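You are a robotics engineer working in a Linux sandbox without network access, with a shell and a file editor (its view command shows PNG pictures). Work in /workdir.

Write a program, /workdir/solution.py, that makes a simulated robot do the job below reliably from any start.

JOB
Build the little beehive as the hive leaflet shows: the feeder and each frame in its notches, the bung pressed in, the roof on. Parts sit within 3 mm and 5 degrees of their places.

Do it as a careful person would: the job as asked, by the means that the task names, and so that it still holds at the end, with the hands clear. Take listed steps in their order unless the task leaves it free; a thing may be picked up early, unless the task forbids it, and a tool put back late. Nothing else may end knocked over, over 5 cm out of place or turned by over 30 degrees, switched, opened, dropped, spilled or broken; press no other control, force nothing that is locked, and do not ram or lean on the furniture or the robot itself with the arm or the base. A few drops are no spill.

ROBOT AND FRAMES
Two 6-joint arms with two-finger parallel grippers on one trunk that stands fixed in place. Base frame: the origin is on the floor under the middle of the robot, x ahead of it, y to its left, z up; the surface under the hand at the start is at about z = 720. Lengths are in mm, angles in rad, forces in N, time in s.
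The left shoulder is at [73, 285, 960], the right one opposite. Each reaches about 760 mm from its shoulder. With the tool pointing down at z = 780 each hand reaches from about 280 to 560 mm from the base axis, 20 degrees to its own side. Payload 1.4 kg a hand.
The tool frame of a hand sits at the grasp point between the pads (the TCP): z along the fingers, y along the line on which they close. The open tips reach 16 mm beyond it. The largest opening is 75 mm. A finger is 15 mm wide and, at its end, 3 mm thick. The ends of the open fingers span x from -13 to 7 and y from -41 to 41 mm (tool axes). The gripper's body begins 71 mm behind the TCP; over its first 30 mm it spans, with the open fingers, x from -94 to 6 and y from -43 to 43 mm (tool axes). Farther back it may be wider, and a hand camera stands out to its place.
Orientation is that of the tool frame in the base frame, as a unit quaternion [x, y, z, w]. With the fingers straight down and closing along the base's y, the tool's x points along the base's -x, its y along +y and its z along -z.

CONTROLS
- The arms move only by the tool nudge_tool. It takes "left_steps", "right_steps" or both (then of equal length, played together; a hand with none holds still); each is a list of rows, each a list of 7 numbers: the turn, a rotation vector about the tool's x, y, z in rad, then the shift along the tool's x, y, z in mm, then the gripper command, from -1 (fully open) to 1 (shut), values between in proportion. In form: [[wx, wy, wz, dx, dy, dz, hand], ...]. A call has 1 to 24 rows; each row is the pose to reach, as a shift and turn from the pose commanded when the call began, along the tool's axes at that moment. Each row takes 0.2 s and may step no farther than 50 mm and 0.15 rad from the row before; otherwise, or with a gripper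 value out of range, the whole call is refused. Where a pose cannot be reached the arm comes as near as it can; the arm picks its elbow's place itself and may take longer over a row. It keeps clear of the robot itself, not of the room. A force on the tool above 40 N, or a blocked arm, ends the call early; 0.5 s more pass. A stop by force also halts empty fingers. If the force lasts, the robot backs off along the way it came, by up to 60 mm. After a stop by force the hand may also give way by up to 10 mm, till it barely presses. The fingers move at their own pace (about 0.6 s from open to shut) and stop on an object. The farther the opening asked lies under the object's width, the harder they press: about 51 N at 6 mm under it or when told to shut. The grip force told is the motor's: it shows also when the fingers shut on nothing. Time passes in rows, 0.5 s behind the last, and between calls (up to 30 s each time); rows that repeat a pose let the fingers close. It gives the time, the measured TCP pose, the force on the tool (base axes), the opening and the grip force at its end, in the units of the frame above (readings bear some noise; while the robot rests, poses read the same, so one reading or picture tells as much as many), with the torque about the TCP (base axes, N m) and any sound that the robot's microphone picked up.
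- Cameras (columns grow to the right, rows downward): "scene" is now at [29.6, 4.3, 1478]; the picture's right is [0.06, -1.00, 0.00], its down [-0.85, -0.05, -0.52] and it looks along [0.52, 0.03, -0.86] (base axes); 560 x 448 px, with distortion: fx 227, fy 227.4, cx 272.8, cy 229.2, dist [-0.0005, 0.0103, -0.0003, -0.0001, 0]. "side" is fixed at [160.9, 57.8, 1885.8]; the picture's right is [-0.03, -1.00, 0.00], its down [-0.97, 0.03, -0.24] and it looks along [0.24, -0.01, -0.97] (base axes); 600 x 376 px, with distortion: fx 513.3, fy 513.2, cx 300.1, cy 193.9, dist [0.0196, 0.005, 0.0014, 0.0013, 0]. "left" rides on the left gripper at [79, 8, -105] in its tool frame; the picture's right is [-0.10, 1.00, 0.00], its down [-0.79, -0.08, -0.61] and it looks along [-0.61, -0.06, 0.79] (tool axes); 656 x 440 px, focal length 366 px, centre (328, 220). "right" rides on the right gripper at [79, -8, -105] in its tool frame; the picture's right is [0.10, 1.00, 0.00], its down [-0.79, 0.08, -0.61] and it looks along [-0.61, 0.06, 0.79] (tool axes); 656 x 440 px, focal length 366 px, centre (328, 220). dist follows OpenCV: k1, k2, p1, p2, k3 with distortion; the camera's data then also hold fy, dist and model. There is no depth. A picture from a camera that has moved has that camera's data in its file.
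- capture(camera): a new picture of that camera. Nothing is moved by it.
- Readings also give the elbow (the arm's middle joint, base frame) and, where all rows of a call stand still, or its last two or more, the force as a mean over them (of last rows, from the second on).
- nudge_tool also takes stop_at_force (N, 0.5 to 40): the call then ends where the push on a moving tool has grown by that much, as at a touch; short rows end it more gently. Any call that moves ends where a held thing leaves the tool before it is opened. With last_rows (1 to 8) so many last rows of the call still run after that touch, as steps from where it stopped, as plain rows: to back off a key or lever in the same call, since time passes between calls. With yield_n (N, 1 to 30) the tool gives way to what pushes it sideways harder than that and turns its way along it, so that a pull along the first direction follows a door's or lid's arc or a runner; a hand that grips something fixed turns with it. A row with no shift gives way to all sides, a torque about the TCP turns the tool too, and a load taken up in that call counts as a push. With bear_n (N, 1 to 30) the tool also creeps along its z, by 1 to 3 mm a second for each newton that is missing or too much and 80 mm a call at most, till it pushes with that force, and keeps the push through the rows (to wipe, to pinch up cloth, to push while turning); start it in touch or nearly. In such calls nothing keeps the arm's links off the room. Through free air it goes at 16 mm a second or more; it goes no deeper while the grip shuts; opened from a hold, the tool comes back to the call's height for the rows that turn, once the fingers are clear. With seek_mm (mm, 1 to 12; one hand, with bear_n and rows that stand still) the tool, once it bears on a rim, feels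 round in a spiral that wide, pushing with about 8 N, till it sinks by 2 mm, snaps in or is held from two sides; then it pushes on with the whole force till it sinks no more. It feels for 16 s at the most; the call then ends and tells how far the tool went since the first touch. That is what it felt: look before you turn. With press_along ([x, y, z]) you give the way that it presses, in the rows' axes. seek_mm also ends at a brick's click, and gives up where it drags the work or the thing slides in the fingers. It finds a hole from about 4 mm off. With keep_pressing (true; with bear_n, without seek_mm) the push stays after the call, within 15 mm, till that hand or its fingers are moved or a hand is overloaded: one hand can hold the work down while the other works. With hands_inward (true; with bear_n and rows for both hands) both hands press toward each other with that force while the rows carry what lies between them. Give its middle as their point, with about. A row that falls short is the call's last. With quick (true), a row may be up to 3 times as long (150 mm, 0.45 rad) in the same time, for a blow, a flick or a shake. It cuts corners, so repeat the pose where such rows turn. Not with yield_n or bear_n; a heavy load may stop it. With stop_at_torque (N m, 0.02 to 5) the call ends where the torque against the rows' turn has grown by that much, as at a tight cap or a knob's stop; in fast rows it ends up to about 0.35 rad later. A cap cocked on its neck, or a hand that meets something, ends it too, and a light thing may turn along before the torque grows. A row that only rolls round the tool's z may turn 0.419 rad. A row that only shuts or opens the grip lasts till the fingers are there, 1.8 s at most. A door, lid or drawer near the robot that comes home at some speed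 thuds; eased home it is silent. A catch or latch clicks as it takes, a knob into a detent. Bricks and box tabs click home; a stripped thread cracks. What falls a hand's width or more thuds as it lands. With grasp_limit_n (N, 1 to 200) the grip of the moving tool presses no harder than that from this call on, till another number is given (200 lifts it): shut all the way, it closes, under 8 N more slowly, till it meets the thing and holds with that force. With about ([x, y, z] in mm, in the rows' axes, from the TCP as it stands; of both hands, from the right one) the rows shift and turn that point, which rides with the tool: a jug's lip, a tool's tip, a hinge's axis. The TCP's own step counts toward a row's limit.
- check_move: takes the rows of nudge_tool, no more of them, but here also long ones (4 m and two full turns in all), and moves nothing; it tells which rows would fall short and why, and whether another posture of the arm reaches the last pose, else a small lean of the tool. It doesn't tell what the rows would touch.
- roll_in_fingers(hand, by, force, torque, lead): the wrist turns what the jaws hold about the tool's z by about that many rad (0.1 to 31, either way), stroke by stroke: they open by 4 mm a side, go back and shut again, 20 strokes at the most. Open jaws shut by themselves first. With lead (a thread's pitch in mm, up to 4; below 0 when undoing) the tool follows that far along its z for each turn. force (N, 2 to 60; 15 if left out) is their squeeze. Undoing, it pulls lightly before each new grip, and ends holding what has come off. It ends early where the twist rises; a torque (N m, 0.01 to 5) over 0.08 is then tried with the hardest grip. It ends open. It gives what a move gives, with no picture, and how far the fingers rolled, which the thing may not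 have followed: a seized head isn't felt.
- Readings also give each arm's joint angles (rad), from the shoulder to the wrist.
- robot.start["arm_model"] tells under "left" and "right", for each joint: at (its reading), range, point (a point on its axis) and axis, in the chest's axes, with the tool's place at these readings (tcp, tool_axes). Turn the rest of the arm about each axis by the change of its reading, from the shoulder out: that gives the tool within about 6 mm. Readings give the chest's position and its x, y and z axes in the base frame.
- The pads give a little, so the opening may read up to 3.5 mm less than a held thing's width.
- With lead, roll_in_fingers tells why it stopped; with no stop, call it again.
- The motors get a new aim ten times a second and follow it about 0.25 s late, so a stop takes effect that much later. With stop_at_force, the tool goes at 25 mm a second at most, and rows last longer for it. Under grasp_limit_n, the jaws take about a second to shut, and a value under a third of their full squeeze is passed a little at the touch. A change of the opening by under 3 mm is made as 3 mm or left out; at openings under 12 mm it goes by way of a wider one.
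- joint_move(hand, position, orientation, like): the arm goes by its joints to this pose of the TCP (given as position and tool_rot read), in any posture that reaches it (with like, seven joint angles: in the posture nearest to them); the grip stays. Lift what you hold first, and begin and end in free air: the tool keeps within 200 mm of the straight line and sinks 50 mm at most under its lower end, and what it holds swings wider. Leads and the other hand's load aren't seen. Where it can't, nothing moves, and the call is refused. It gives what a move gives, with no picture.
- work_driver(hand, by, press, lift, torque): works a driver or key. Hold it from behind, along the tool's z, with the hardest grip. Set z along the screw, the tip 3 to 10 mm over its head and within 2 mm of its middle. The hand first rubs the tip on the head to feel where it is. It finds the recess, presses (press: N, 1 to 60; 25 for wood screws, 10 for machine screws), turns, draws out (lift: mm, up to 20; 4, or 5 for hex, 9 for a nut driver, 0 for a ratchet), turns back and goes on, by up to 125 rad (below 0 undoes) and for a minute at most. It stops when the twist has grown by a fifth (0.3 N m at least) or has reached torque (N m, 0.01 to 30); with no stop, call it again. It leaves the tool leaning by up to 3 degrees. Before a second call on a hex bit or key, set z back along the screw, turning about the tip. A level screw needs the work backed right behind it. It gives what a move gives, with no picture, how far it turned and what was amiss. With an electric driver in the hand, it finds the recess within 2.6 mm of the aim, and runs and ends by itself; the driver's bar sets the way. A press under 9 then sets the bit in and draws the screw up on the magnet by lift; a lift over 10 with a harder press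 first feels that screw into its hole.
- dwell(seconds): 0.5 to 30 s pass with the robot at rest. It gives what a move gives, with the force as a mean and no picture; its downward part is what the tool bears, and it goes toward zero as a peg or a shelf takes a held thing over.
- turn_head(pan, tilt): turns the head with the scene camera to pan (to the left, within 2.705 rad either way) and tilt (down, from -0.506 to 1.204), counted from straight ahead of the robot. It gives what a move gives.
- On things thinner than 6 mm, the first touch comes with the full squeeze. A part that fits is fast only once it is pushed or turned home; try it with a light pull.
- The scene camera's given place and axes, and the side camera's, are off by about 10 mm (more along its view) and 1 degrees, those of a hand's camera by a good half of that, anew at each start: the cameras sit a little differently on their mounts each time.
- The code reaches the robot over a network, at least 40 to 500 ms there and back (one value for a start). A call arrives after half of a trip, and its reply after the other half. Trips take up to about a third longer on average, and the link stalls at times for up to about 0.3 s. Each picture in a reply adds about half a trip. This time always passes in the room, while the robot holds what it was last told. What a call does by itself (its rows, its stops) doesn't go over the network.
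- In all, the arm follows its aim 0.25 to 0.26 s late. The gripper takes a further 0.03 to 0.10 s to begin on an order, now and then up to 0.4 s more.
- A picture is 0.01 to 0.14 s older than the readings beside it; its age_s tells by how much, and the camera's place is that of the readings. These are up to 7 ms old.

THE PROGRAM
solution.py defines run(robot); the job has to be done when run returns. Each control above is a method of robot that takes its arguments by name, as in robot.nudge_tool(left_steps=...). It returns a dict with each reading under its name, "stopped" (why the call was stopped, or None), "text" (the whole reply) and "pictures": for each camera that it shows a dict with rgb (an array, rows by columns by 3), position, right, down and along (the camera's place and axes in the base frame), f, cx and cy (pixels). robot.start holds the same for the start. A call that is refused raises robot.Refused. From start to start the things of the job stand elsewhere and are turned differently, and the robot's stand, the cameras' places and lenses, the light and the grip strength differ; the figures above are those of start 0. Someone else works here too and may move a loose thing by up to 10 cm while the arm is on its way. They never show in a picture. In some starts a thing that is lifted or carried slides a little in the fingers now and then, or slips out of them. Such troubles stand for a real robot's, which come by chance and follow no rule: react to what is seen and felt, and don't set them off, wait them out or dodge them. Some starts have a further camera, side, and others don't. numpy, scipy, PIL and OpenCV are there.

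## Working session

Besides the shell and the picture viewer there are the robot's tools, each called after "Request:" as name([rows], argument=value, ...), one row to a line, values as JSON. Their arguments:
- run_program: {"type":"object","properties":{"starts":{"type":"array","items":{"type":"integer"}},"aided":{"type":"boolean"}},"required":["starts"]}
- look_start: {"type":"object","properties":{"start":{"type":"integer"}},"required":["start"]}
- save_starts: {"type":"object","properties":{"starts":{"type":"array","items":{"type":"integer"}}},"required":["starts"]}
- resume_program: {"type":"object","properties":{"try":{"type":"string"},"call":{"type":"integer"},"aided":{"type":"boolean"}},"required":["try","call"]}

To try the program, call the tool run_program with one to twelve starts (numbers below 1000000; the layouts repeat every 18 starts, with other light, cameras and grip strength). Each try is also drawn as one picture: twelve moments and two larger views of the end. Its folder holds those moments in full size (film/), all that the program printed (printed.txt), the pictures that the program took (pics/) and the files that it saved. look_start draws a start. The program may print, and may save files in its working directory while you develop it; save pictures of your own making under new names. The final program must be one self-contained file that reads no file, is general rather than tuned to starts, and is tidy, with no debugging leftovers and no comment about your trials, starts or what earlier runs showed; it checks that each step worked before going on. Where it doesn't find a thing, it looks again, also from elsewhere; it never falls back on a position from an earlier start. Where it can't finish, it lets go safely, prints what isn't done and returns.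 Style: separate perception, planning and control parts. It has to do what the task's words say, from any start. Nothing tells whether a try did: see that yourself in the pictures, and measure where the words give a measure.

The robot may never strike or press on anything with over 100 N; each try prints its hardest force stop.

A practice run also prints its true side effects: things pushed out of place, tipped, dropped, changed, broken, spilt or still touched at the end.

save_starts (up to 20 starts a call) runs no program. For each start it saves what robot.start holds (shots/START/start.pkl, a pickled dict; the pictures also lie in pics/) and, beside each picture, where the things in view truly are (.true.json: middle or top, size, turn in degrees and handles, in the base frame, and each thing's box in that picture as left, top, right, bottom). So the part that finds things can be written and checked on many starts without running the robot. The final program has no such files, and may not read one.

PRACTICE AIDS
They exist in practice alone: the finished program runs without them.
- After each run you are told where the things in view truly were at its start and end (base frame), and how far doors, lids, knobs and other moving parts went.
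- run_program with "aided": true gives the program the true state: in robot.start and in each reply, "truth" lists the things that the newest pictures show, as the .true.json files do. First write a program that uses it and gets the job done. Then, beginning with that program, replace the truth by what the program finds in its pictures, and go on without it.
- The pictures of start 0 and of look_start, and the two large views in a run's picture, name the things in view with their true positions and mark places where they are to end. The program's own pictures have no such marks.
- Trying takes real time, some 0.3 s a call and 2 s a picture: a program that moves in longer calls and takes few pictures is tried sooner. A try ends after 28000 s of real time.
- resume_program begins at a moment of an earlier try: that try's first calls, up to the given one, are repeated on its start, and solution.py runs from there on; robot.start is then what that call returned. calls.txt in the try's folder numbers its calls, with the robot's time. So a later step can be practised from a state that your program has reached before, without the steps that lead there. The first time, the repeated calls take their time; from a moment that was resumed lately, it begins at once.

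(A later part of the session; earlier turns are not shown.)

```bash
cd /workdir; cat src/a_geometry.py src/b_arm.py src/c_parts.py
```

```text
import collections
import functools
import itertools

import cv2
import numpy as np
from scipy.sparse.csgraph import dijkstra
from scipy.spatial import ConvexHull
from scipy.spatial.transform import Rotation

# ======================================================================================
# Geometry: poses are 4 x 4 matrices in mm, bodies are unions of convex solids
# ======================================================================================

UP = np.array([0.0, 0.0, 1.0])


def pose(position=(0, 0, 0), rotation=None):
    T = np.eye(4)
    T[:3, 3] = position
    if rotation is not None:
        T[:3, :3] = rotation
    return T


def turn(axis, degrees):
    return pose(rotation=Rotation.from_euler(axis, degrees, degrees=True).as_matrix())


def shift(x=0.0, y=0.0, z=0.0):
    return pose((x, y, z))


def inverse(T):
    out = np.zeros_like(T)
    out[..., :3, :3] = np.swapaxes(T[..., :3, :3], -1, -2)
    out[..., :3, 3] = -np.einsum("...ji,...j->...i", T[..., :3, :3], T[..., :3, 3])
    out[..., 3, 3] = 1
    return out


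def apply(T, points):
    return points @ np.swapaxes(T[..., :3, :3], -1, -2) + (T[:3, 3] if T.ndim == 2 else T[..., None, :3, 3])


def from_twist(v):
    """Pose from a shift (mm) and a rotation vector (rad)."""
    return pose(v[:3], cv2.Rodrigues(np.array(v[3:6], float))[0])


def to_twist(T):
    return np.r_[T[:3, 3], Rotation.from_matrix(T[:3, :3]).as_rotvec()]


def skew(v):
    return np.array([[0, -v[2], v[1]], [v[2], 0, -v[0]], [-v[1], v[0], 0]])


def adjoint(T):
    """Maps a small twist in T's own axes to the axes that T is given in."""
    R = T[:3, :3]
    return np.block([[R, skew(T[:3, 3]) @ R], [np.zeros((3, 3)), R]])


def unit(v):
    return v / (np.linalg.norm(v, axis=-1, keepdims=True) + 1e-12)


def yaw_of(T):
    return np.degrees(np.arctan2(T[1, 0] - T[0, 1], T[0, 0] + T[1, 1]))


def tilt_of(T):
    return np.degrees(np.arccos(np.clip(T[2, 2], -1, 1)))


def gap(A, B):
    """Distance (mm) and angle (degrees) between two poses."""
    v = to_twist(inverse(A) @ B)
    return np.linalg.norm(v[:3]), np.degrees(np.linalg.norm(v[3:]))


def blend(A, B, share):
    return A @ from_twist(to_twist(inverse(A) @ B) * share)


class Solid:
    """A convex solid. Its material tells which flush joints show as edges."""

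    def __init__(self, corners, material="wood", smooth=False):
        hull = ConvexHull(np.array(corners, float))
        self.corners = hull.points[hull.vertices]
        self.material, self.smooth = material, smooth
        _, first = np.unique(hull.equations.round(4) + 0.0, axis=0, return_index=True)
        self.planes = hull.equations[first]
        self.edges = []
        for a, (face, others) in enumerate(zip(hull.simplices, hull.neighbors)):
            for k, b in enumerate(others):
                normals = hull.equations[[a, b], :3]
                if a < b and normals[0] @ normals[1] < 0.9999:
                    self.edges.append((*hull.points[np.delete(face, k)], *normals))

    def depth(self, points):
        """Below zero inside; outside it is a lower bound of the distance."""
        return (points @ self.planes[:, :3].T + self.planes[:, 3]).max(-1)


def block(x, y, z, material="wood"):
    return Solid(list(itertools.product(x, y, z)), material)


def loft(*levels, material="wood"):
    """Hull of rectangles, each given as (x range, y range, z)."""
    return Solid([(a, b, z) for x, y, z in levels for a in x for b in y], material)


def lathe(*levels, material="wood", centre=(0, 0), sides=24):
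    """Hull of circles, each given as (radius, z)."""
    angles = np.arange(sides) * 2 * np.pi / sides
    ring = np.c_[np.cos(angles), np.sin(angles)]
    return Solid([(*(centre + r * c), z) for r, z in levels for c in ring], material, smooth=True)


def moved(solids, T):
    return [Solid(apply(T, s.corners), s.material, s.smooth) for s in solids]


def span(a, b, side=1):
    return sorted((a * side, b * side))


class Body:
    """A union of convex solids, with points sampled along its visible edges."""

    def __init__(self, solids, spacing=4.0, lines=()):
        self.solids, self.spacing = solids, spacing
        self.corners = np.vstack([s.corners for s in solids])
        self.low, self.high = self.corners.min(0), self.corners.max(0)
        self.middle = (self.low + self.high) / 2
        self.radius = np.linalg.norm(self.high - self.middle)
        most = max(len(s.planes) for s in solids)
        self.planes = np.stack([np.resize(s.planes, (most, 4)) for s in solids], 1)
        bounds = np.array([(s.corners.min(0), s.corners.max(0)) for s in solids])
        self.box_middles, self.box_halves = bounds.mean(1), (bounds[:, 1] - bounds[:, 0]) / 2
        self.lines = lines
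        if spacing:
            self._sample_edges(spacing, lines)

    def _sample_edges(self, spacing, lines):
        rows = []
        edges = [(*e, s.smooth) for s in self.solids for e in s.edges] + [(*l, False) for l in lines]
        for number, (a, b, n1, n2, smooth) in enumerate(edges):
            a, b = np.array(a, float), np.array(b, float)
            length = np.linalg.norm(b - a)
            count = max(1, round(length / spacing))
            outline_only = smooth and np.dot(n1, n2) > 0.9
            if length > 1.5:
                for t in (np.arange(count) + 0.5) / count:
                    rows.append([*(a + t * (b - a)), *unit(b - a), *n1, *n2, outline_only, number,
                                 number >= len(edges) - len(lines)])
        rows = np.array(rows, float)
        rows = rows[np.sort(np.unique(rows[:, :3].round(1), axis=0, return_index=True)[1])]
        points, along, n1 = rows[:, :3], rows[:, 3:6], rows[:, 6:9]
        angles = (np.arange(24) + 0.5) * np.pi / 12
        ring = points[:, None] + 0.2 * (np.cos(angles)[:, None] * n1[:, None]
                                        + np.sin(angles)[:, None] * np.cross(along, n1)[:, None])
        inside = np.array([s.depth(ring) < 0 for s in self.solids])
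        filled = inside.any(0).sum(1)
        materials = sum(inside[[s.material == m for s in self.solids]].any((0, 2)).astype(int)
                        for m in {s.material for s in self.solids})
        keep = (filled < 24) & ((filled != 12) | (materials > 1) | (rows[:, 12] > 0)) | (rows[:, 14] > 0)
        rows = rows[keep]
        self.points, self.along = rows[:, :3], rows[:, 3:6]
        self.normals = rows[:, 6:12].reshape(-1, 2, 3)
        self.outline_only, self.edge = rows[:, 12] > 0, rows[:, 13].astype(int)

    def keep_edges(self, keep):
        for name in ("points", "along", "normals", "outline_only", "edge"):
            setattr(self, name, getattr(self, name)[keep])

    def distance(self, points, limit):
        """Distance of points from the solids' bounding boxes (below zero inside), no more than limit."""
        out = np.array(np.broadcast_to(limit, len(points)), float)
        near = np.flatnonzero((np.abs(points - self.middle) - (self.high - self.middle)).max(1) < out)
        over = np.abs(points[near, None] - self.box_middles) - self.box_halves
        outside = np.sqrt((np.maximum(over, 0) ** 2).sum(2)) + np.minimum(over.max(2), 0)
        out[near] = np.minimum(out[near], outside.min(1))
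        return out

    def hides(self, points, eye, grow=-0.05, start=0.4):
        """Which of the points the body hides from the eye (all in the body's axes)."""
        rays = eye - points
        length = np.linalg.norm(rays, axis=1)
        rays = rays / length[:, None]
        hidden = np.zeros(len(points), bool)
        with np.errstate(divide="ignore", invalid="ignore"):
            t = (np.array([self.low - grow, self.high + grow])[:, None] - points) / rays
        near = np.maximum(t.min(0).max(1), start) < np.minimum(t.max(0).min(1), length)
        height = self.planes[..., :3] @ points[near].T + self.planes[..., 3:] - grow
        rate = self.planes[..., :3] @ rays[near].T
        t = -height / np.where(np.abs(rate) < 1e-9, 1e-9, rate)
        enter = np.where(rate <= -1e-9, t, start).max(0)
        leave = np.where(rate > -1e-9, t, np.inf).min(0)
        hidden[near] = (np.maximum(enter, start) < np.minimum(leave, length[near])).any(0)
        return hidden

    def visible(self, eye):
        """Indices of the edge points seen from the eye, given in the body's axes."""
        facing = np.einsum("nkj,nj->nk", self.normals, eye - self.points) > 0
        index = np.flatnonzero(~self.outline_only | (facing[:, 0] != facing[:, 1]))
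        return index[~self.hides(self.points[index], eye)]
# ======================================================================================
# The robot: kinematics and shape
# ======================================================================================

SIDE = {"left": 1, "right": -1}
OTHER = {"left": "right", "right": "left"}
DOWN = pose(rotation=np.diag([-1.0, 1.0, -1.0]))
OPEN_WIDTH = 75.0
JOINT_LOW = np.array([-1.9, -1.536, 0.44, -1.536, -1.42, -2.059])
JOINT_HIGH = np.array([1.9, 2.059, 3.054, 1.536, 1.42, 2.059])
JOINT_AXES = (2, 1, 1, 1, 0, 2)
UPPER_ARM, FOREARM, WRIST = 264.0, np.array([-60.0, 0.0, 245.0]), 74.0
STRAIGHT_ELBOW = np.arctan2(-FOREARM[0], FOREARM[2])
TCP_OFFSET, FINGERTIP = np.array([44.0, 0.0, 166.3]), np.array([0.0, 0.0, 15.8])
STIFFNESS = np.array([80.0, 80.0, 80.0, 10.0, 10.0, 10.0])  # N m per rad
FRICTION = np.radians([0.15, 0.3, 0.15, 0.2, 0.2, 0.2])  # how far each joint trails its command
CAMERA_MOUNT = {"left": from_twist(np.r_[79.1, 7.6, -105.0, np.radians([-28.43, -31.35, 91.74])]),
                "right": from_twist(np.r_[79.0, -8.0, -104.3, np.radians([-30.58, -27.72, 81.09])])}


def shoulder(hand):
    return shift(60, 300 * SIDE[hand], 960)


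def hinge(axis, angle):
    T = np.zeros(np.shape(angle) + (4, 4))
    i, j = (axis + 1) % 3, (axis + 2) % 3
    T[..., axis, axis] = T[..., 3, 3] = 1
    T[..., i, i] = T[..., j, j] = np.cos(angle)
    T[..., j, i] = np.sin(angle)
    T[..., i, j] = -np.sin(angle)
    return T


LINK_STEPS = (pose(), shift(x=20), shift(z=UPPER_ARM), pose(FOREARM) @ turn("y", 180), shift(z=-WRIST), pose())


def link_poses(base, q):
    """Poses of the six links and of the tool, for any number of postures."""
    poses = [base]
    for k, (step, axis) in enumerate(zip(LINK_STEPS, JOINT_AXES)):
        poses.append(poses[-1] @ step @ hinge(axis, q[..., k]))
    return np.stack(poses[1:] + [poses[-1] @ DOWN @ pose(TCP_OFFSET)], -3)


def joint_angles(base, tool):
    """Elbow-up postures for tool poses; a pose out of reach gets a straight elbow, which is out of range."""
    wrist = inverse(base) @ tool @ pose(-TCP_OFFSET) @ DOWN
    x, y, z = (wrist[..., k, 3] for k in range(3))
    heading = np.arctan2(y, x)
    M = hinge(2, -heading) @ wrist
    pitch = np.arctan2(M[..., 0, 2], M[..., 2, 2])
    out, up = np.hypot(x, y) - 20 + WRIST * np.sin(pitch), z + WRIST * np.cos(pitch)
    reach, forearm = np.hypot(out, up), np.linalg.norm(FOREARM)
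    bend = np.arccos(np.clip((reach ** 2 - UPPER_ARM ** 2 - forearm ** 2) / (2 * UPPER_ARM * forearm), -1, 1))
    lean = np.arctan2(out, up) - np.arctan2(forearm * np.sin(bend), UPPER_ARM + forearm * np.cos(bend))
    elbow = bend + STRAIGHT_ELBOW
    return np.stack([heading, lean, elbow, pitch - lean - elbow + np.pi, np.arcsin(np.clip(-M[..., 1, 2], -1, 1)),
                     np.arctan2(M[..., 1, 0], M[..., 1, 1])], -1)


def joint_margin(q):
    """How far (rad) postures stay from the joints' limits; for the elbow, 100 mm of spare reach count as 1."""
    spare_reach = 0.645 * ((q[..., 2] - STRAIGHT_ELBOW) ** 2 - (JOINT_LOW[2] - STRAIGHT_ELBOW) ** 2)
    return np.minimum(np.minimum(q - JOINT_LOW, JOINT_HIGH - q).min(-1), spare_reach)


def within_limits(q):
    """The nearest posture that the joints allow; where the elbow has to bend, the hand keeps its direction."""
    return np.clip(q + max(JOINT_LOW[2] - q[2], 0) * np.array([0, -0.49, 1, -0.51, 0, 0]), JOINT_LOW, JOINT_HIGH)


def gravity_torques(poses, load=0.0, load_at=FINGERTIP):
    """Torques (N m) that the weight of the links and of a load (kg, in tool axes) puts on the joints."""
    links = np.array([1, 2, 3, 4, 6, 6])
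    centres = np.array([(0, 0, 132), FOREARM / 2, (0, 0, -37), (0, 0, 0), (-35, 0, -100), load_at], float)
    weights = 9.81e-3 * np.array([1.3, 1.0, 0.45, 0.4, 0.6, load]) * (links >= np.arange(6)[:, None])
    levers = weights @ apply(poses[links], centres[:, None])[:, 0] - weights.sum(1)[:, None] * poses[:6, :3, 3]
    axes = poses[np.arange(6), :3, JOINT_AXES]
    return levers[:, 0] * axes[:, 1] - levers[:, 1] * axes[:, 0]


def sag(q, *load):
    """How far (rad) the joints give way to a load; the motors themselves bear the links."""
    links = link_poses(pose(), q)
    return (gravity_torques(links, *load) - gravity_torques(links)) / STIFFNESS


# A finger's sections from tip to root (z, back and front in x, thickness): as it looks, and the room it needs.
FINGER = np.array([(15.8, -5.4, 5.3, 2.74), (3.2, -16.9, 5.9, 4.47), (-13, -27.6, 6.7, 6.7), (-53.8, -54.7, 8.4, 21.9)])
FINGER_ROOM = np.array([(15.8, -5.4, 5.3, 2.7), (11, -9.8, 5.5, 3.4), (6, -14.3, 5.8, 4.1), (1, -19, 6, 5),
                        (-5, -24.7, 6.3, 6.2), (-13, -32, 6.7, 8), (-21, -39.5, 7, 10.5), (-29, -47.5, 7.4, 13.2),
                        (-37, -57, 7.7, 16), (-45, -70, 8, 19), (-54, -85, 8.4, 22)])
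# Rounded bars of the arm: link (6 is the tool), the two ends, radius.
ARM_BARS = ((1, (0, 0, 150), (0, 0, 264), 46), (2, (0, 0, 0), (-60, 0, 60), 46), (2, (-60, 0, 60), (-60, 0, 245), 42),
            (3, (0, 0, 0), (0, 0, -74), 42), (3, (0, 0, -74), (70, 0, -74), 36),
            (6, (-44, 0, -115), (-44, 0, -190), 33), (6, (-83, 0, -100), (-83, 0, -105), 17),
            (6, (-16, 0, -128), (75, 0, -128), 11), (6, (85, -8, -122), (85, 8, -122), 19))


def finger_solids(width, sections):
    return [loft(*[((back, front), span(width / 2, width / 2 + thick, side), z) for z, back, front, thick in pair])
            for side in (1, -1) for pair in zip(sections, sections[1:])]


@functools.lru_cache(maxsize=None)
def finger_outline(width):
    """The fingers as their own camera sees them."""
    body = Body(finger_solids(width, FINGER), 1.5)
    x, y, z = body.points.T
    joint = np.isclose(z[:, None], FINGER[1:, 0]).any(1)
    body.keep_edges((z > -50) & ~joint & ~((np.abs(y) < width / 2 + 0.01) & (x > 3) & (z < 15.7)))
    body.outline_only[:] = True
    return body


@functools.lru_cache(maxsize=None)
def gripper_body(width):
    roots = [block((-98, 8), span(width / 2, width / 2 + 23, side), (-70, -54)) for side in (1, -1)]
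    return Body(finger_solids(width, FINGER_ROOM) + roots + [block((-98, 8), (-43, 43), (-95, -62))], 0)


LINK_BODIES = [(link, Body([block(*np.c_[np.minimum(a, b) - 0.9 * r, np.maximum(a, b) + 0.9 * r])], 0))
               for link, a, b, r in ARM_BARS]


@functools.lru_cache(maxsize=None)
def arm_balls(width):
    """Balls that fill an arm: rows of link, centre and radius."""
    balls = [(link, *centre, r) for link, a, b, r in ARM_BARS
             for centre in np.linspace(a, b, 2 + int(np.linalg.norm(np.subtract(a, b)) / r))]
    balls += [(6, x, y, -80, 17) for x in np.linspace(-85, -5, 5) for y in (-30, 0, 30)]
    for side in (1, -1):
        balls += [(6, x, side * (width / 2 + 11), -64, 13) for x in np.linspace(-88, -2, 7)]
        for z, back, front, thick in FINGER_ROOM:
            balls += [(6, x, side * (width / 2 + y), z, 0) for y in np.linspace(0, thick, 2 + int(thick / 8))
                      for x in np.linspace(back, front, 2 + int((front - back) / 9)) if y in (0, thick) or x in (back, front)]
    return np.array(balls)
# ======================================================================================
# The parts: shapes, ways to grip them, ways they can lie. Axes: x away from the robot,
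# y along the hive to the left, z up, as the part sits in the finished hive.
# ======================================================================================

TABLE, BOARD = 720.0, 730.0
NOTCHES = 85.0 - 34 * np.arange(6)
DECK, LEDGE, BOX_HEIGHT, RACK_LEDGE = 30.0, 92.0, 105.0, 76.0
CROWN_THICKNESS, CROWN_HEIGHT, HOLE = 8.0, 26.0, (0.0, -82.0)
PLUG_LENGTH, ROOF_DEPTH = 7.0, 36.0
X, Y = np.array([1.0, 0.0, 0.0]), np.array([0.0, 1.0, 0.0])
BOTH = (1, -1)
HALF_TURN = (pose(), turn("z", 180))


class Grasp:
    """A tool pose in the part's axes, with the part's width there, the opening to come with, and how far
    before it the fingers may first meet the part. Fingers that come askew turn the part as they shut."""

    def __init__(self, T, width, opening, cost, depth=20.0, askew=0):
        self.T, self.width, self.opening, self.cost, self.depth = T, width, opening, cost, depth
        self.askew, self.coming = askew, turn("z", askew) @ T

    def turned(self, degrees):
        return Grasp(self.T, self.width, OPEN_WIDTH, self.cost, self.depth + 10, degrees) if degrees else self


def pinches(tip, across, down, width, pitches, shifts=(0,), room=8.0, cost=0.0, shift_cost=0.02, depth=20.0):
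    """Grasps that close along `across`, with the fingertips as far `down` as the point `tip`."""
    grasps = []
    for sign, pitch, offset in itertools.product(BOTH, pitches, shifts):
        upright = pose(tip, np.c_[np.cross(sign * across, down), sign * across, down])
        s, c = np.sin(np.radians(pitch)), np.cos(np.radians(pitch))
        lowest = max(z * c + x * s for z, back, front, _ in FINGER[:2] for x in (back, front))
        T = upright @ shift(offset + 8 * s, 0, -lowest) @ turn("y", -pitch)
        grasps.append(Grasp(T, width, min(OPEN_WIDTH, width + 2 * room),
                            cost + (pitch / 60) ** 2 + shift_cost * abs(offset), depth))
    return grasps


class Part:
    """A part's shape and what can be done with it. In the `alike` poses it is the same, in the `lookalikes` it only
    seems so. It may lie askew by `wobble` degrees. At the `hooks`, fingertips stand behind its handle."""

    def __init__(self, solids, mass=0.0, grasps=(), rests=(pose(),), alike=(pose(),), spacing=4.0, lines=(),
                 wobble=3.0, lookalikes=(), hooks=()):
        self.body = Body(solids, spacing, lines)
        self.mass, self.grasps, self.alike, self.wobble = mass, list(grasps), alike, wobble
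        self.lookalikes, self.hooks = lookalikes, np.array(hooks)
        self.rests = [shift(z=-apply(T, self.body.corners)[:, 2].min()) @ T for T in rests]
        skin, self.patches = [], []
        for solid, middle, half in zip(solids, self.body.box_middles, self.body.box_halves):
            grid = np.array(list(itertools.product(*[np.linspace(-1, 1, 2 + int(h / 10)) for h in half])))
            skin.append(middle + half * grid[np.abs(grid).max(1) == 1])
            for axis, side, a, b in itertools.product(range(3), BOTH, (-0.6, 0, 0.6), (-0.5, 0.5)):
                if solid.material in COLOURS and np.prod(half) / half[axis] > 100:
                    point = middle + half * np.roll([side, a, b], axis) + 0.2 * side * np.eye(3)[axis]
                    self.patches.append((point, solid.material))
        skin = np.vstack(skin)
        self.skin = skin[np.unique((skin / 7).round(), axis=0, return_index=True)[1]]


COLOURS = ("paint", "metal", "comb")


def tooth(x, y, z, material):
    """One of the bevelled teeth between two notches."""
    return loft((x, (y - 7.25, y + 7.25), z), (x, (y - 7.25, y + 7.25), z + 4.8), (x, (y - 4.4, y + 4.4), z + 9.1),
                material=material)


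def make_floor():
    def rim(x, y, top_x, top_y):
        return loft((x, y, DECK), (x, y, 33.6), (top_x, top_y, 38))

    long = (-123.1, 123.1)
    solids = [block((-77.6, 77.6), (-130.5, 130.5), (20.5, DECK)), rim((67.5, 77.5), long, (70.2, 77.5), long),
              block((-115.7, -77.7), (-59.6, 59.6), (18.8, 28.5), "landing")]
    for s in BOTH:
        solids += [rim((-77.5, 77.5), span(123.1, 133, s), (-77.5, 77.5), span(125.8, 133, s)),
                   rim((-77.5, -67.5), span(49.9, 123.1, s), (-77.5, -70.2), span(49.9, 123.1, s)),
                   block((-76.9, 76.9), span(83.6, 113.5, s), (0, 20.5))]
    return Part(solids, wobble=0.1, lookalikes=HALF_TURN[1:])


def make_box():
    inner, top = (-108.3, 108.3), BOX_HEIGHT
    solids = [block((52.6, 66.5), inner, (0, LEDGE), "paint"), block((-66.5, -52.6), inner, (12, LEDGE), "paint"),
              block((-66.8, -66.5), (-96, -66), (46.5, 76.5), "paper")]
    grasps = []
    for s in BOTH:
        post, plate = span(34.2, 43.2, s), span(27.2, 43.2, s)
        solids += [block((-66.5, 66.5), span(108.3, 122, s), (0, top), "paint"),
                   block(span(60.6, 66.5, s), inner, (LEDGE, top), "paint"),
                   block((-66.5, -52.6), span(25, 108.3, s), (0, 12), "paint"),
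                   loft(((-72, -66.5), post, 0), ((-72, -66.5), post, 40), ((-72, -66.5), span(35.7, 41.7, s), 44.6),
                        material="tin"),
                   loft(((-74.5, -72), plate, 0), ((-74.5, -72), plate, 39), ((-74.5, -73.5), plate, 44.7),
                        material="tin")]
        solids += [tooth(span(52.6, 60.6, s), 34 * k, LEDGE, "tin") for k in range(-3, 4)]
        grasps += pinches((59.55 * s, 0, 60), X, -UP, 13.9, range(-24, 49, 12), (0, -15, 15), room=14,
                          shift_cost=0.04, depth=45)
        grasps += pinches((0, 115.15 * s, 60), Y, -UP, 13.7, range(0, 49, 12), room=14, cost=2.0, depth=45)
    return Part(solids, 0.35, grasps, lookalikes=HALF_TURN[1:])


def top_bar_grasps(body_width):
    """The grasps that frames and feeder share: by the bar, by the body, and by the ends of the bar."""
    grasps = pinches((0, 0, -9), Y, -UP, 18, range(-10, 71, 10), (0, 20, -20, 34, -34), room=4.5)
    grasps += pinches((0, 0, -48), Y, UP, body_width, (0, 30), cost=0.5)
    for s in BOTH:
        grasps += pinches((26 * s, 0, -42), Y, -s * X, body_width, (-30, 0, 30), cost=0.5)
    return grasps


def frame_solids():
    return [block((-59.3, 59.3), (-9, 9), (0, 10.3), "bar"), block((-41.4, 41.4), (-7.9, 7.9), (-70.3, -63.2)),
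            block((-41.4, 41.4), (-6, 6), (-63.2, 0), "comb"),
            *[block(span(41.4, 47.4, s), (-7.9, 7.9), (-70.3, 0)) for s in BOTH]]


def make_frame():
    grasps = top_bar_grasps(15.8)
    for s, end in itertools.product(BOTH, BOTH):
        grasps += pinches((56.5 * end, -5 * s, 5.15), UP, -s * Y, 10.3, (0,), room=6, cost=1.5)
    return Part(frame_solids(), 0.04, grasps, (pose(), turn("x", 90)), HALF_TURN, 3.0)


def make_feeder():
    solids = [block((-59.3, 59.3), (-9.1, 9.1), (0, 10.3)), block((-46.6, 46.6), (-11.6, 11.6), (-70.3, -15.5), "paint"),
              *[block(span(42, 45, s), (-7.7, 7.7), (-15.5, 0), "paint") for s in BOTH]]
    grasps = top_bar_grasps(23.2)
    for s in BOTH:
        grasps += pinches((0, -7 * s, 5.15), UP, -s * Y, 10.3, (-15, 0, 15, 30), (0, 15, -15), room=5, cost=0.7)
    label = [((40 * s, -9.1, 10.3), (40 * s, 9.1, 10.3), UP, UP) for s in BOTH]
    part = Part(solids, 0.05, grasps, (pose(), turn("x", 90)), HALF_TURN, 3.0, label)
    part.patches += [(np.array([x, 0, 10.5]), "paint") for x in np.linspace(-32, 32, 8)]
    return part


def rack_solids():
    solids = [block((-68, 227), (-197.5, 106.5), (-10, 0), "board"), block((-66, 9), (-156.7, -150.9), (0, 21)),
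              block((-66, 9), (-167.9, -162.1), (0, 21))]
    for s in BOTH:
        x = span(52.2, 62.5, s)
        solids += [block(x, (-106.5, 106.5), (65.7, RACK_LEDGE), "rail")]
        solids += [tooth(x, y, RACK_LEDGE, "wood") for y in (-101.5, -68, -34, 0, 34, 68, 101.5)]
        solids += [block(span(53.4, 62, s), span(98.6, 107, t), (0, 65.7)) for t in BOTH]
    return solids


def make_full_rack():
    solids = rack_solids()[1:]
    for y in NOTCHES[:5]:
        solids += moved(frame_solids(), shift(0, y, RACK_LEDGE))
    return Part(solids, wobble=0.2, lookalikes=[shift(0, 34) @ turn("z", 180)])


def make_slide():
    plate = (0, 4.1)
    solids = [loft((plate, (-30.8, 30.8), 0), (plate, (-33, 33), 2.2), (plate, (-33, 33), 75.7), material="metal"),
              block((-19, 0), (-8.6, 8.6), (57.3, 75.3))]
    slots = [((0, y + 2.1 * s, 5), (0, y + 2.1 * s, 12), -X, -X) for y in 7.6 * (np.arange(6) - 2.5) for s in BOTH]
    grasps = pinches((-2.5, 0, 66), Y, X, 18, range(-60, 61, 15), room=9)
    grasps += pinches((-2.5, 0, 66), UP, X, 18, (-30, 0, 30), room=9, cost=0.5)
    for z, deep, cost in ((12, 1.5, 3.0), (20, 4, 1.0), (28, 6, 0.3), (38, 6, 0.0), (50, 6, 0.2), (62, 6, 0.5), (70, 6, 1.0)):
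        grasps += pinches((-deep, 0, z), Y, -X, 66, range(-45, 61, 15), cost=cost)
    rests = (turn("y", -71), turn("y", -90), turn("y", 90))
    turned = [shift(2, 0, 38) @ T @ shift(-2, 0, -38) for T in (turn("x", 180), turn("y", 180), turn("z", 180))]
    return Part(solids, 0.06, grasps, rests, spacing=2.0, lines=slots, wobble=9.0, lookalikes=turned)


def make_crown():
    t = CROWN_THICKNESS
    solids = [block((-66.2, 66.2), (-122, 122), (0, t), "ply"),
              *[block((-65.7, 65.7), (y - 6.7, y + 6.7), (t, 25.3)) for y in (-115, 0, 115)]]
    angles = np.linspace(0, 2 * np.pi, 25)
    ring = np.c_[HOLE[0] + 13 * np.cos(angles), HOLE[1] + 13 * np.sin(angles), np.full(25, t)]
    grasps = pinches((0, 0, t + 2.5), Y, -UP, 13.4, range(-30, 71, 10), (0, 15, -15, 30, -30, 45, -45), room=12,
                     shift_cost=0.04)
    return Part(solids, 0.15, grasps, lines=[(a, b, UP, UP) for a, b in zip(ring, ring[1:])], lookalikes=HALF_TURN[1:])


def make_bung():
    solids = [lathe((16.2, PLUG_LENGTH), (16.2, 22), (14.7, 23.5)), lathe((10.3, 0), (11.8, 1.5), (11.8, PLUG_LENGTH))]
    turns = [turn("z", a) for a in range(0, 360, 15)]
    pitches = (-27, -15, 0, 20, 35, 45, 55)
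    grasps = [grasp for T in turns[:12] for grasp in pinches((0, 0, 10.5), T[:3, 1], -UP, 31.5, pitches, room=6)]
    return Part(solids, 0.005, grasps, alike=turns, spacing=2.0)


def make_roof():
    solids = [block((-76.7, 76.7), (-132.5, 132.5), (36.8, 46), "metal"), block((-75.2, 75.2), (-131, 131), (0, 36.8)),
              block((-7.6, 7.6), (-38.5, 38.5), (46, 66.5))]
    grasps = pinches((0, 0, 48), X, -UP, 15.6, range(-35, 86, 10), (0, 12, -12, 24, -24, 34, -34), room=12,
                     shift_cost=0.08)
    for s in BOTH:
        grasps += pinches((-69.7 * s, 0, 23), UP, s * X, 46, (-30, -15, 0, 15, 30, 45), (0, 20, -20), cost=3.0, depth=14)
    return Part(solids, 0.3, grasps, alike=HALF_TURN, hooks=[(38.0 * s, 0, 46) for s in BOTH])


PARTS = {"floor": make_floor(), "box": make_box(), "slide": make_slide(), "feeder": make_feeder(),
         "frame": make_frame(), "crown": make_crown(), "bung": make_bung(), "roof": make_roof(),
         "rack": Part(rack_solids()), "stock": make_full_rack()}
FRAMES = [f"frame {k}" for k in range(1, 6)]


def part_of(name):
    return PARTS[name.split()[0]]


class Seat:
    """A part's place on its base, and its way there as offsets from that place: first where it waits, then where
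    it is lined up to within the play, then the steps by which it feels its way in. A deep part first passes the
    lead-in. It counts as seated when it is seen within so far beside its place, no higher than SEATED and turned
    no more than given; a tight fit stands proud till it is pressed. The other hand's camera looks at the height
    `watched`."""

    def __init__(self, base, place, way, play, lead_in=(), watched=0.0, within=4.0, proud=0.0, turned=4.0):
        self.base, self.place, self.play, self.watched, self.proud = base, place, play, watched, proud
        self.lead_in, (self.hover, self.entry, *self.steps) = lead_in, way
        self.limits = np.array([within, SEATED + proud, turned])


def heights(*values):
    return [shift(z=value) for value in values]


SEATED = 2.6
ALONG_THE_WALL = [shift(-16, 0, 60), shift(-5, 0, 52), *[shift(0.7, 0, z) @ turn("y", -1.5) for z in (50, 37)],
                  *heights(18, -2)]
# A top bar's far end is dipped into its notch and pushed against the wall; then the near end has room.
FAR_END_FIRST = [shift(x, 0, z) @ turn("y", tilt) for x, z, tilt in
                 ((0, 98, 0), (-2, 19, 2), (-2, 10.5, 2), (4.5, 10, 3.5), (4.5, 3, 1), (1, -2, 0))]

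# The steps of the leaflet, in their order.
SEATS = {"box": Seat("floor", shift(z=DECK), heights(30, 13, -1), 1.3),
         "slide": Seat("box", shift(x=-71.2), ALONG_THE_WALL, 1.5, watched=50),
         **{name: Seat("box", shift(0, y, LEDGE), FAR_END_FIRST, 1.2, heights(58), within=8.0)
            for name, y in zip(["feeder", *FRAMES], np.roll(NOTCHES, 1))},
         "crown": Seat("box", shift(z=BOX_HEIGHT), heights(22, 4, -1.5), 1.0, within=2.2),
         "bung": Seat("crown", shift(*HOLE, CROWN_THICKNESS - PLUG_LENGTH), heights(34, 11, 0), 1.0,
                      proud=1.5, turned=360.0),
         "roof": Seat("box", shift(z=BOX_HEIGHT + CROWN_HEIGHT - ROOF_DEPTH), heights(58, 41, 28, 14, 3, -2), 1.3)}
```

```bash
cd /workdir; cat src/d_match.py src/e_world.py
```

```text
# ======================================================================================
# Perception I: fitting a body's edges to one picture
# ======================================================================================

BINS = 12
HOP = 1.5  # pixels by which a search for a better fit spreads
BLUR = 0.85  # width (pixels) that the edges of every picture are brought to


def evenly_sharp(rgb):
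    """The picture, sharpened or softened to the usual blur. Its own blur shows in how much its edges mind more."""
    image = rgb.astype(np.float32)
    grey = np.log(image.mean(2) + 25)
    fine, coarse = (np.hypot(*np.gradient(g)) for g in (grey, cv2.GaussianBlur(grey, (0, 0), 1.5)))
    edges = (coarse > np.percentile(coarse, 98)) & (coarse > 0.9 * cv2.dilate(coarse, np.ones((3, 3))))
    ratio = np.median(fine[edges] / coarse[edges]) if edges.any() else 2.0
    excess = min(1.5 ** 2 / max(ratio ** 2 - 1, 0.1) - BLUR ** 2, 1.0)
    if excess < 0:
        return cv2.GaussianBlur(image, (0, 0), np.sqrt(-excess) + 0.05)
    return np.maximum(image + excess / 1.1 ** 2 * (image - cv2.GaussianBlur(image, (0, 0), 1.1)), 0)


class Picture:
    """A camera picture, its lens, and maps of the nearest edge of each direction."""

    def __init__(self, data):
        self.rgb = data["rgb"]
        self.size = np.array(self.rgb.shape[1::-1])
        self.f = float(data["f"])
        self.centre = np.array([data["cx"], data["cy"]]) - 0.5
        self.lens = np.zeros(4)
        axes = np.array([data["right"], data["down"], data["along"]]).T
        self.told_pose = pose(data["position"], Rotation.from_matrix(axes).as_matrix())
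        self.log = np.log(evenly_sharp(self.rgb) + 25)
        self._maps = None

    def project(self, points):
        """Pixels of points; the lens's errors are its scale, its centre and its radial bend."""
        ray = points[..., :2] / np.maximum(points[..., 2:], 1.0)
        spread = np.minimum(ray[..., :1] ** 2 + ray[..., 1:] ** 2, 2.0)
        return ray * (self.f * (1 + self.lens[0] + self.lens[3] * spread)) + (self.centre + self.lens[1:3])

    def inside(self, pixels, border=3):
        return ((pixels > border) & (pixels < self.size - 1 - border)).all(-1)

    def index(self, pixels):
        column = np.clip(pixels[..., 0] + 0.5, 0, self.size[0] - 1).astype(np.int32)
        return np.clip(pixels[..., 1] + 0.5, 0, self.size[1] - 1).astype(np.int32), column

    @property
    def maps(self):
        """Per direction and pixel: the way (x, y) to the nearest edge, and its strength."""
        if self._maps is None:
            y, x = np.mgrid[-5:6, -5:6]
            normals = [(np.cos(a), np.sin(a)) for a in np.arange(BINS) * np.pi / BINS]
            slopes = []
            for nx, ny in normals:
                across, along = x * nx + y * ny, y * nx - x * ny
                kernel = across * np.exp(-across ** 2 / 1.1 - along ** 2 / 9.0)
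                slope = cv2.filter2D(self.log, -1, (kernel / (kernel * across).sum()).astype(np.float32))
                slopes.append(np.sqrt(np.einsum("ijk,ijk->ij", slope, slope)))
            strongest = np.max(slopes, axis=0)
            self.faint = float(np.clip(2.0 * np.percentile(strongest[::4, ::4], 25), 0.02, 0.06))
            grid = np.dstack(np.meshgrid(*map(np.arange, self.size))).astype(np.float32)
            self._maps = np.zeros((BINS, *strongest.shape, 3), np.float16)
            for out, slope, (nx, ny) in zip(self._maps, slopes, normals):
                before, after = (cv2.warpAffine(slope, np.float32([[1, 0, s * nx], [0, 1, s * ny]]), tuple(self.size),
                                                borderMode=cv2.BORDER_REPLICATE) for s in (1, -1))
                edge = (slope > before) & (slope >= after) & (slope > 0.88 * strongest) & (slope > 0.8 * self.faint)
                edge[0, 0] = True
                _, label = cv2.distanceTransformWithLabels((~edge).astype(np.uint8), cv2.DIST_L2, 5,
                                                           labelType=cv2.DIST_LABEL_PIXEL)
                a, b, c = before[edge], slope[edge], after[edge]
                offset = np.clip(0.5 * (a - c) / np.minimum(a - 2 * b + c, -1e-9), -0.5, 0.5)
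                table = np.c_[grid[edge] + offset[:, None] * [nx, ny], b * b / (b * b + self.faint ** 2)]
                nearest = table.astype(np.float32)[label - 1]
                nearest[..., :2] -= grid
                out[:] = nearest
        return self._maps

    def nearest_edge(self, pixels, bins):
        rows, columns = self.index(pixels)
        found = self.maps[bins, rows, columns].astype(float)
        return found[..., :2] + np.stack([columns, rows], -1) - pixels, found[..., 2]

    def edge_offsets(self, pixels, normals, sigma):
        """Sub-pixel way along each normal to the edges near by, with a weight and a match score."""
        reach = np.ceil(3 * sigma + 1)
        steps = np.arange(-reach - 0.5, reach + 0.51, 0.5)
        line = pixels[:, None] + steps[:, None] * normals[:, None]
        tangents = normals[:, None, ::-1] * [-1, 1]
        profile = sum(cv2.remap(self.log, (line + k * tangents).astype(np.float32), None, cv2.INTER_LINEAR,
                                borderMode=cv2.BORDER_REPLICATE) for k in range(-2, 3)) / 5
        slope = np.linalg.norm(profile[:, 2:] - profile[:, :-2], axis=2)
        a, b, c = slope[:, :-2], slope[:, 1:-1], slope[:, 2:]
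        way = steps[2:-2] + np.clip(0.25 * (a - c) / np.minimum(a - 2 * b + c, -1e-9), -0.5, 0.5)
        weight = ((b > a) & (b >= c)) * b * b / (b * b + self.faint ** 2) * np.exp(-way ** 2 / (2 * sigma ** 2))
        total = weight.sum(1)
        return (weight * way).sum(1) / (total + 1e-9), total / (total + 0.25), weight.max(1)


def direction_bins(normals):
    return np.round(np.arctan2(normals[..., 1], normals[..., 0]) * BINS / np.pi).astype(int) % BINS


def unscreened(points, keep, screens):
    """Strikes from `keep` those points (given in the camera) that the screens hide."""
    for screen, S, grow in screens:
        back = inverse(S)
        if keep.any():
            keep[keep] = ~screen.hides(apply(back, points[keep]), back[:3, 3], grow, start=2.5)
    return keep


class Outline:
    """The edge points of a body that a picture should show, about evenly spread over it."""

    def __init__(self, picture, body, T, screens=(), spacing=4.0):
        index = body.visible(inverse(T)[:3, 3])
        points = apply(T, body.points[index])
        pixels = picture.project(points)
        step = picture.project(points + body.along[index] @ T[:3, :3].T) - pixels
        length = np.linalg.norm(step, axis=1)
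        keep = (points[:, 2] > 20) & picture.inside(pixels)
        keep &= (index * 0.618034) % 1 < length * body.spacing / spacing
        keep = unscreened(points, keep, screens)
        self.index = index[keep]
        self.points = body.points[self.index]
        self.pixels, self.lengths = pixels[keep], length[keep] * body.spacing
        self.normals = unit(step[keep])[:, ::-1] * [-1, 1]
        self.picture = picture

    def __len__(self):
        return len(self.index)

    def jacobian(self, T):
        """Pixels, and their motion along the normals per twist of the body and per error of the lens."""
        p, n, f = apply(T, self.points), self.normals, self.picture.f
        ray = p[:, :2] / p[:, 2:]
        outward = (n * ray).sum(1)
        a = np.c_[n, -outward] * (f / p[:, 2:]) @ T[:3, :3]
        return self.picture.project(p), np.c_[a, np.cross(self.points, a),
                                              f * outward, n, f * outward * (ray ** 2).sum(1)]


class Match:
    """A fitted pose in the camera, what the picture alone tells of it, how well it fits, and (as a covariance)
    how far off other poses lie that fit about as well."""

    def __init__(self, T, information=None, pull=None, score=0.0, count=0, merit=-np.inf):
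        self.T, self.information, self.pull = T, information, pull
        self.score, self.count, self.merit = score, count, merit
        self.rivalry = np.zeros((6, 6))


def scatter_fit(picture, outline, T, covariance):
    """Twists of T that fit best, found by running many starts to their nearest edges at once."""
    J = outline.jacobian(T)[1][:, :6]
    root = np.linalg.cholesky(covariance)
    spreads = np.linalg.svd(J @ root, compute_uv=False) / np.sqrt(len(J))
    starts = int(np.clip(40 * np.prod(np.maximum(spreads / 3, 1)), 60, 800))
    twists = np.random.default_rng(0).normal(size=(starts, 6)) @ root.T * 1.2
    twists[0] = 0
    prior, bins = np.linalg.inv(covariance), direction_bins(outline.normals)
    pairs = (J[:, :, None] * J[:, None]).reshape(-1, 36)
    widest = np.clip(0.6 * np.linalg.norm(spreads), 1.5, 8)
    for step, sigma in enumerate(np.r_[widest, np.geomspace(widest, 1.3, 9), 1.1]):
        poses = np.tile(np.eye(4), (len(twists), 1, 1))
        poses[:, :3, :3], poses[:, :3, 3] = Rotation.from_rotvec(twists[:, 3:]).as_matrix(), twists[:, :3]
        pixels = picture.project(apply(T @ poses, outline.points))
        way, strength = picture.nearest_edge(pixels, bins)
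        error = (way * outline.normals).sum(-1)
        weight = strength * np.exp(-(error ** 2 + 0.2 * (way ** 2).sum(-1)) / (2.4 * sigma ** 2))
        weight *= picture.inside(pixels, 0)
        merit = 0.3 * weight.sum(1) - 0.5 * np.einsum("ki,ij,kj->k", twists, prior, twists)
        noise = 8 * sigma
        H = (weight @ pairs).reshape(-1, 6, 6) / noise + prior
        twists = twists + 1.3 * np.linalg.solve(H, ((weight * error) @ J / noise - twists @ prior)[..., None])[..., 0]
        if step in (3, 5, 7):
            twists = twists[np.argsort(-merit)[:max(8, len(twists) // 2)]]
    best = []
    for twist in twists[np.argsort(-merit)]:
        if len(best) < 3 and all(np.sqrt(np.mean((J @ (twist - other)) ** 2)) > 1.0 for other in best):
            best.append(twist)
    return best


def polish_fit(picture, body, T, expected, covariance, screens):
    """Sub-pixel fit from T on, held near the expected pose by its covariance."""
    prior = np.linalg.inv(covariance)
    for step, sigma in enumerate((2.0, 1.5, 1.2, 1.0, 1.0, 0.8, 0.8)):
        if step in (0, 3):
            outline = Outline(picture, body, T, screens)
            if len(outline) < 8:
                return Match(T)
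        pixels, J = outline.jacobian(T)
        error, weight, score = picture.edge_offsets(pixels, outline.normals, sigma)
        hits = np.bincount(body.edge[outline.index], weight)[body.edge[outline.index]]
        weight = weight / (0.5 + 0.12 * hits)
        information, pull = J.T @ (J * weight[:, None]), J.T @ (weight * error)
        off = to_twist(inverse(expected) @ T)
        match = Match(T, information, pull, score.mean(), len(outline),
                      0.3 * (score - 0.3).sum() - 0.5 * off @ prior @ off)
        T = T @ from_twist(1.2 * np.linalg.solve(information[:6, :6] + prior, pull[:6] - prior @ off))
    return match


def fit_body(picture, body, T, covariance, screens=()):
    """Best fit of the body near the pose T (in the camera), whose twist has this covariance.

    Close parallel edges make for false fits next to the true one, so the search hops on from the best so far."""
    fits, best, scatter = [], Match(T), covariance
    for _ in range(3):
        outline = Outline(picture, body, best.T, screens)
        if len(outline) > 300:
            outline = Outline(picture, body, best.T, screens, spacing=4.0 * len(outline) / 260)
        if len(outline) < 8:
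            break
        J = outline.jacobian(best.T)[1][:, :6]
        if fits:
            scatter = np.linalg.inv(np.linalg.inv(covariance) / 2 + J.T @ J / len(J) / HOP ** 2)
        fits += [polish_fit(picture, body, best.T @ from_twist(twist), T, covariance, screens)
                 for twist in scatter_fit(picture, outline, best.T, scatter)
                 if not fits or np.sqrt(np.mean((J @ twist) ** 2)) > 0.7]
        before, best = best, max(fits, key=lambda match: match.merit)
        if not best.count or best.merit < before.merit + 0.5 or best.score > 0.87:
            break
    if best.count:
        odds = np.exp([(match.merit - best.merit) / (1.5 + 0.006 * best.count) for match in fits])
        twists = np.array([to_twist(inverse(best.T) @ match.T) for match in fits])
        best.rivalry = twists.T @ (twists * odds[:, None]) / odds.sum()
    return best
# ======================================================================================
# Perception II: one Kalman filter over the arms' errors and the places of all parts
# ======================================================================================

SLOP = np.radians(0.12)
FLEX = np.array([0, 0.001, 0.001, 0.008, 0.018, 0.008])
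STRAIN = np.diag(np.radians([0.2, 0.2, 0.2, 0.7, 1.0, 0.7]) ** 2)


def spread(mm, degrees):
    """Covariance of a twist; each of the two may be one number or three."""
    return np.diag(np.r_[np.broadcast_to(mm, 3), np.radians(np.broadcast_to(degrees, 3))] ** 2.0)


def doubt_about(centre, mm, degrees):
    """Covariance of a part that may have shifted, and turned about a point or pose given in its own axes."""
    A = adjoint(centre if centre.ndim == 2 else pose(centre))
    return A @ spread(mm, degrees) @ A.T


ARM_ERRORS = {"offset": np.diag(np.radians([1.5, 1.5, 2, 2, 2, 2]) ** 2),
              "flex": np.diag([0, 0.002, 0.002, 0.009, 0.009, 0.012]) ** 2,
              "slop": np.eye(6) * SLOP ** 2,
              "strain": np.zeros((6, 6)),
              "base": spread(7, 0.7),
              "mount": spread(4.5, 0.7),
              "lens": np.diag([0.003, 2.5, 2.5, 0.008]) ** 2}


def chain(a, b):
    """Product of two poses, each with the Jacobian of its twist."""
    return a[0] @ b[0], adjoint(inverse(b[0])) @ a[1] + b[1]


def seen_from(a, b):
    return chain((inverse(a[0]), -adjoint(a[0]) @ a[1]), b)


class World:
    """What is believed of the arms and parts. A part's pose is kept in the axes of the hand or part that holds it."""

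    def __init__(self):
        self.value, self.rows, self.P = {}, {}, np.zeros((0, 0))
        self.holder, self.reading, self.told, self.width = {}, {}, {}, {}
        self.load = {hand: (0.0, FINGERTIP) for hand in SIDE}
        self.surveyed = False
        for hand in SIDE:
            for key, covariance in ARM_ERRORS.items():
                usual = {"base": shoulder(hand), "mount": CAMERA_MOUNT[hand], "flex": FLEX}
                self._set((hand, key), usual.get(key, np.zeros(len(covariance))), covariance)

    def _set(self, key, value, covariance, J=None):
        """Gives a key a new value: a function of the state so far (J), plus fresh uncertainty."""
        size = len(covariance)
        J = np.zeros((size, len(self.P))) if J is None else J
        if key not in self.rows:
            self.rows[key] = slice(len(self.P), len(self.P) + size)
            self.P, J = np.pad(self.P, (0, size)), np.pad(J, ((0, 0), (0, size)))
        rows, cross = self.rows[key], J @ self.P
        self.P[rows], self.P[:, rows] = cross, cross.T
        self.P[rows, rows] = cross @ J.T + covariance
        self.value[key] = value

    def _own(self, key):
        return self.value[key], np.eye(len(self.P))[self.rows[key]]

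    # ---- the arms

    def read(self, hand, tool):
        """Takes in the tool pose that the motors tell."""
        q = joint_angles(shoulder(hand), tool)
        kept = np.exp(-np.sum((q - self.reading.get(hand, q)) ** 2) / 0.6 ** 2)
        slop, J = self._own((hand, "slop"))
        self._set((hand, "slop"), kept * slop, (1 - kept ** 2) * ARM_ERRORS["slop"], kept * J)
        self.reading[hand] = q

    def strain(self, hand, touching):
        """While a hand presses on something, its joints bend further by an unknown amount."""
        self._set((hand, "strain"), np.zeros(6), STRAIN * touching)

    def held(self, hand):
        return next((name for name, holder in self.holder.items() if holder == hand), None)

    def bear(self, hand, weight):
        """Notes how much weight (kg) bears on a hand: at the middle of its part, or else on its fingertips."""
        name = self.held(hand)
        self.load[hand] = (weight, apply(self.value[name], part_of(name).body.middle) if name else FINGERTIP)

    def _torques(self, hand, q):
        return gravity_torques(link_poses(shoulder(hand), q), *self.load[hand])

    def bias(self, hand, q):
        """How far the true joint angles lie from those read."""
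        return (self.value[hand, "offset"] + self.value[hand, "slop"] + self.value[hand, "strain"]
                + self.value[hand, "flex"] * self._torques(hand, q))

    def links(self, hand):
        return link_poses(self.value[hand, "base"], self.posture(hand))

    def tool(self, hand):
        base, J = self._own((hand, "base"))
        links = self.links(hand)
        back = inverse(links[-1])
        J = adjoint(back @ base) @ J
        turns = np.array([adjoint(back @ link)[:, 3 + axis] for link, axis in zip(links, JOINT_AXES)]).T
        for key in ("offset", "slop", "strain"):
            J[:, self.rows[hand, key]] = turns
        J[:, self.rows[hand, "flex"]] = turns * self._torques(hand, self.reading[hand])
        return links[-1], J

    def camera(self, hand):
        return chain(self.tool(hand), self._own((hand, "mount")))

    def reading_for(self, hand, posture):
        """The joint angles that the motors will tell when the arm truly has this posture."""
        return posture - self.bias(hand, posture - self.value[hand, "offset"])

    # ---- the parts

    def frame(self, name):
        """Pose and Jacobian of a part, or of a hand's tool."""
        if name in SIDE:
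            return self.tool(name)
        holder = self.holder[name]
        return chain(self.frame(holder), self._own(name)) if holder else self._own(name)

    def pose(self, name):
        if name in SIDE:
            return self.links(name)[-1]
        return self.pose(self.holder[name]) @ self.value[name] if self.holder[name] else self.value[name]

    def posture(self, hand):
        return self.reading[hand] + self.bias(hand, self.reading[hand])

    def put(self, name, T, covariance, on=None, holder=None):
        """Believes a part to have the pose T, in the room or relative to another frame."""
        place = (T, np.zeros((6, len(self.P))))
        place = chain(self.frame(on), place) if on else place
        place = seen_from(self.frame(holder), place) if holder else place
        self._set(name, place[0], covariance, place[1])
        self.holder[name] = holder

    def hand_to(self, name, holder, covariance):
        self.put(name, pose(), covariance, on=name, holder=holder)

    def root(self, name):
        """The part at the bottom of the pile that this one belongs to."""
        holder = self.holder[name]
        return name if holder is None or holder in SIDE else self.root(holder)

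    def pile(self, name):
        """A part and all that it carries."""
        return [name] + [above for other, holder in self.holder.items() if holder == name for above in self.pile(other)]

    def doubt(self, key, covariance):
        self.P[self.rows[key], self.rows[key]] += covariance

    def forget(self, name):
        self.holder.pop(name, None)

    def relative(self, a, b):
        """Pose of b in a, and its covariance."""
        T, J = seen_from(self.frame(a), self.frame(b))
        return T, J @ self.P @ J.T

    def in_camera(self, hand, name, doubts=()):
        """Pose of a part in a camera, and its covariance with some further doubts (keys with covariances)."""
        T, J = seen_from(self.camera(hand), self.frame(name))
        more = sum(J[:, self.rows[key]] @ covariance @ J[:, self.rows[key]].T for key, covariance in doubts)
        return T, J @ self.P @ J.T + more + spread(0.2, 0.05)

    # ---- measurements

    def _update(self, measure, information, pull):
        """Iterated update; measure() gives the measurement's offset from the belief, and its Jacobian."""
        prior, step = dict(self.value), np.zeros(len(self.P))
        for _ in range(3):
            offset, H = measure()
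            gain = self.P @ H.T @ np.linalg.inv(np.eye(len(H)) + information @ H @ self.P @ H.T)
            step = gain @ (pull + information @ (offset + H @ step))
            for key, value in prior.items():
                change = step[self.rows[key]]
                self.value[key] = value @ from_twist(change) if value.ndim == 2 else value + change
        self.P = self.P - gain @ information @ H @ self.P
        self.P = (self.P + self.P.T) / 2

    def take_match(self, hand, name, match, lens):
        """Learns from a fit in a picture; the worse it fits, the less it is trusted."""
        def measure():
            T, J = seen_from(self.camera(hand), self.frame(name))
            now, lens_J = self._own((hand, "lens"))
            return np.r_[to_twist(inverse(T) @ match.T), lens - now], np.vstack([J, lens_J])

        noise = np.pad(spread(0.15, 0.05) + match.rivalry, (0, 4))
        soften = np.linalg.inv(np.eye(10) * np.exp(12 * max(0.85 - match.score, 0)) + match.information @ noise)
        self._update(measure, soften @ match.information, soften @ match.pull)

    def take_fact(self, a, b, T, covariance):
        """Learns that b has the pose T in a."""
        def measure():
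            now, J = seen_from(self.frame(a), self.frame(b))
            return to_twist(inverse(now) @ T), J

        self._update(measure, np.linalg.inv(covariance), np.zeros(6))
```

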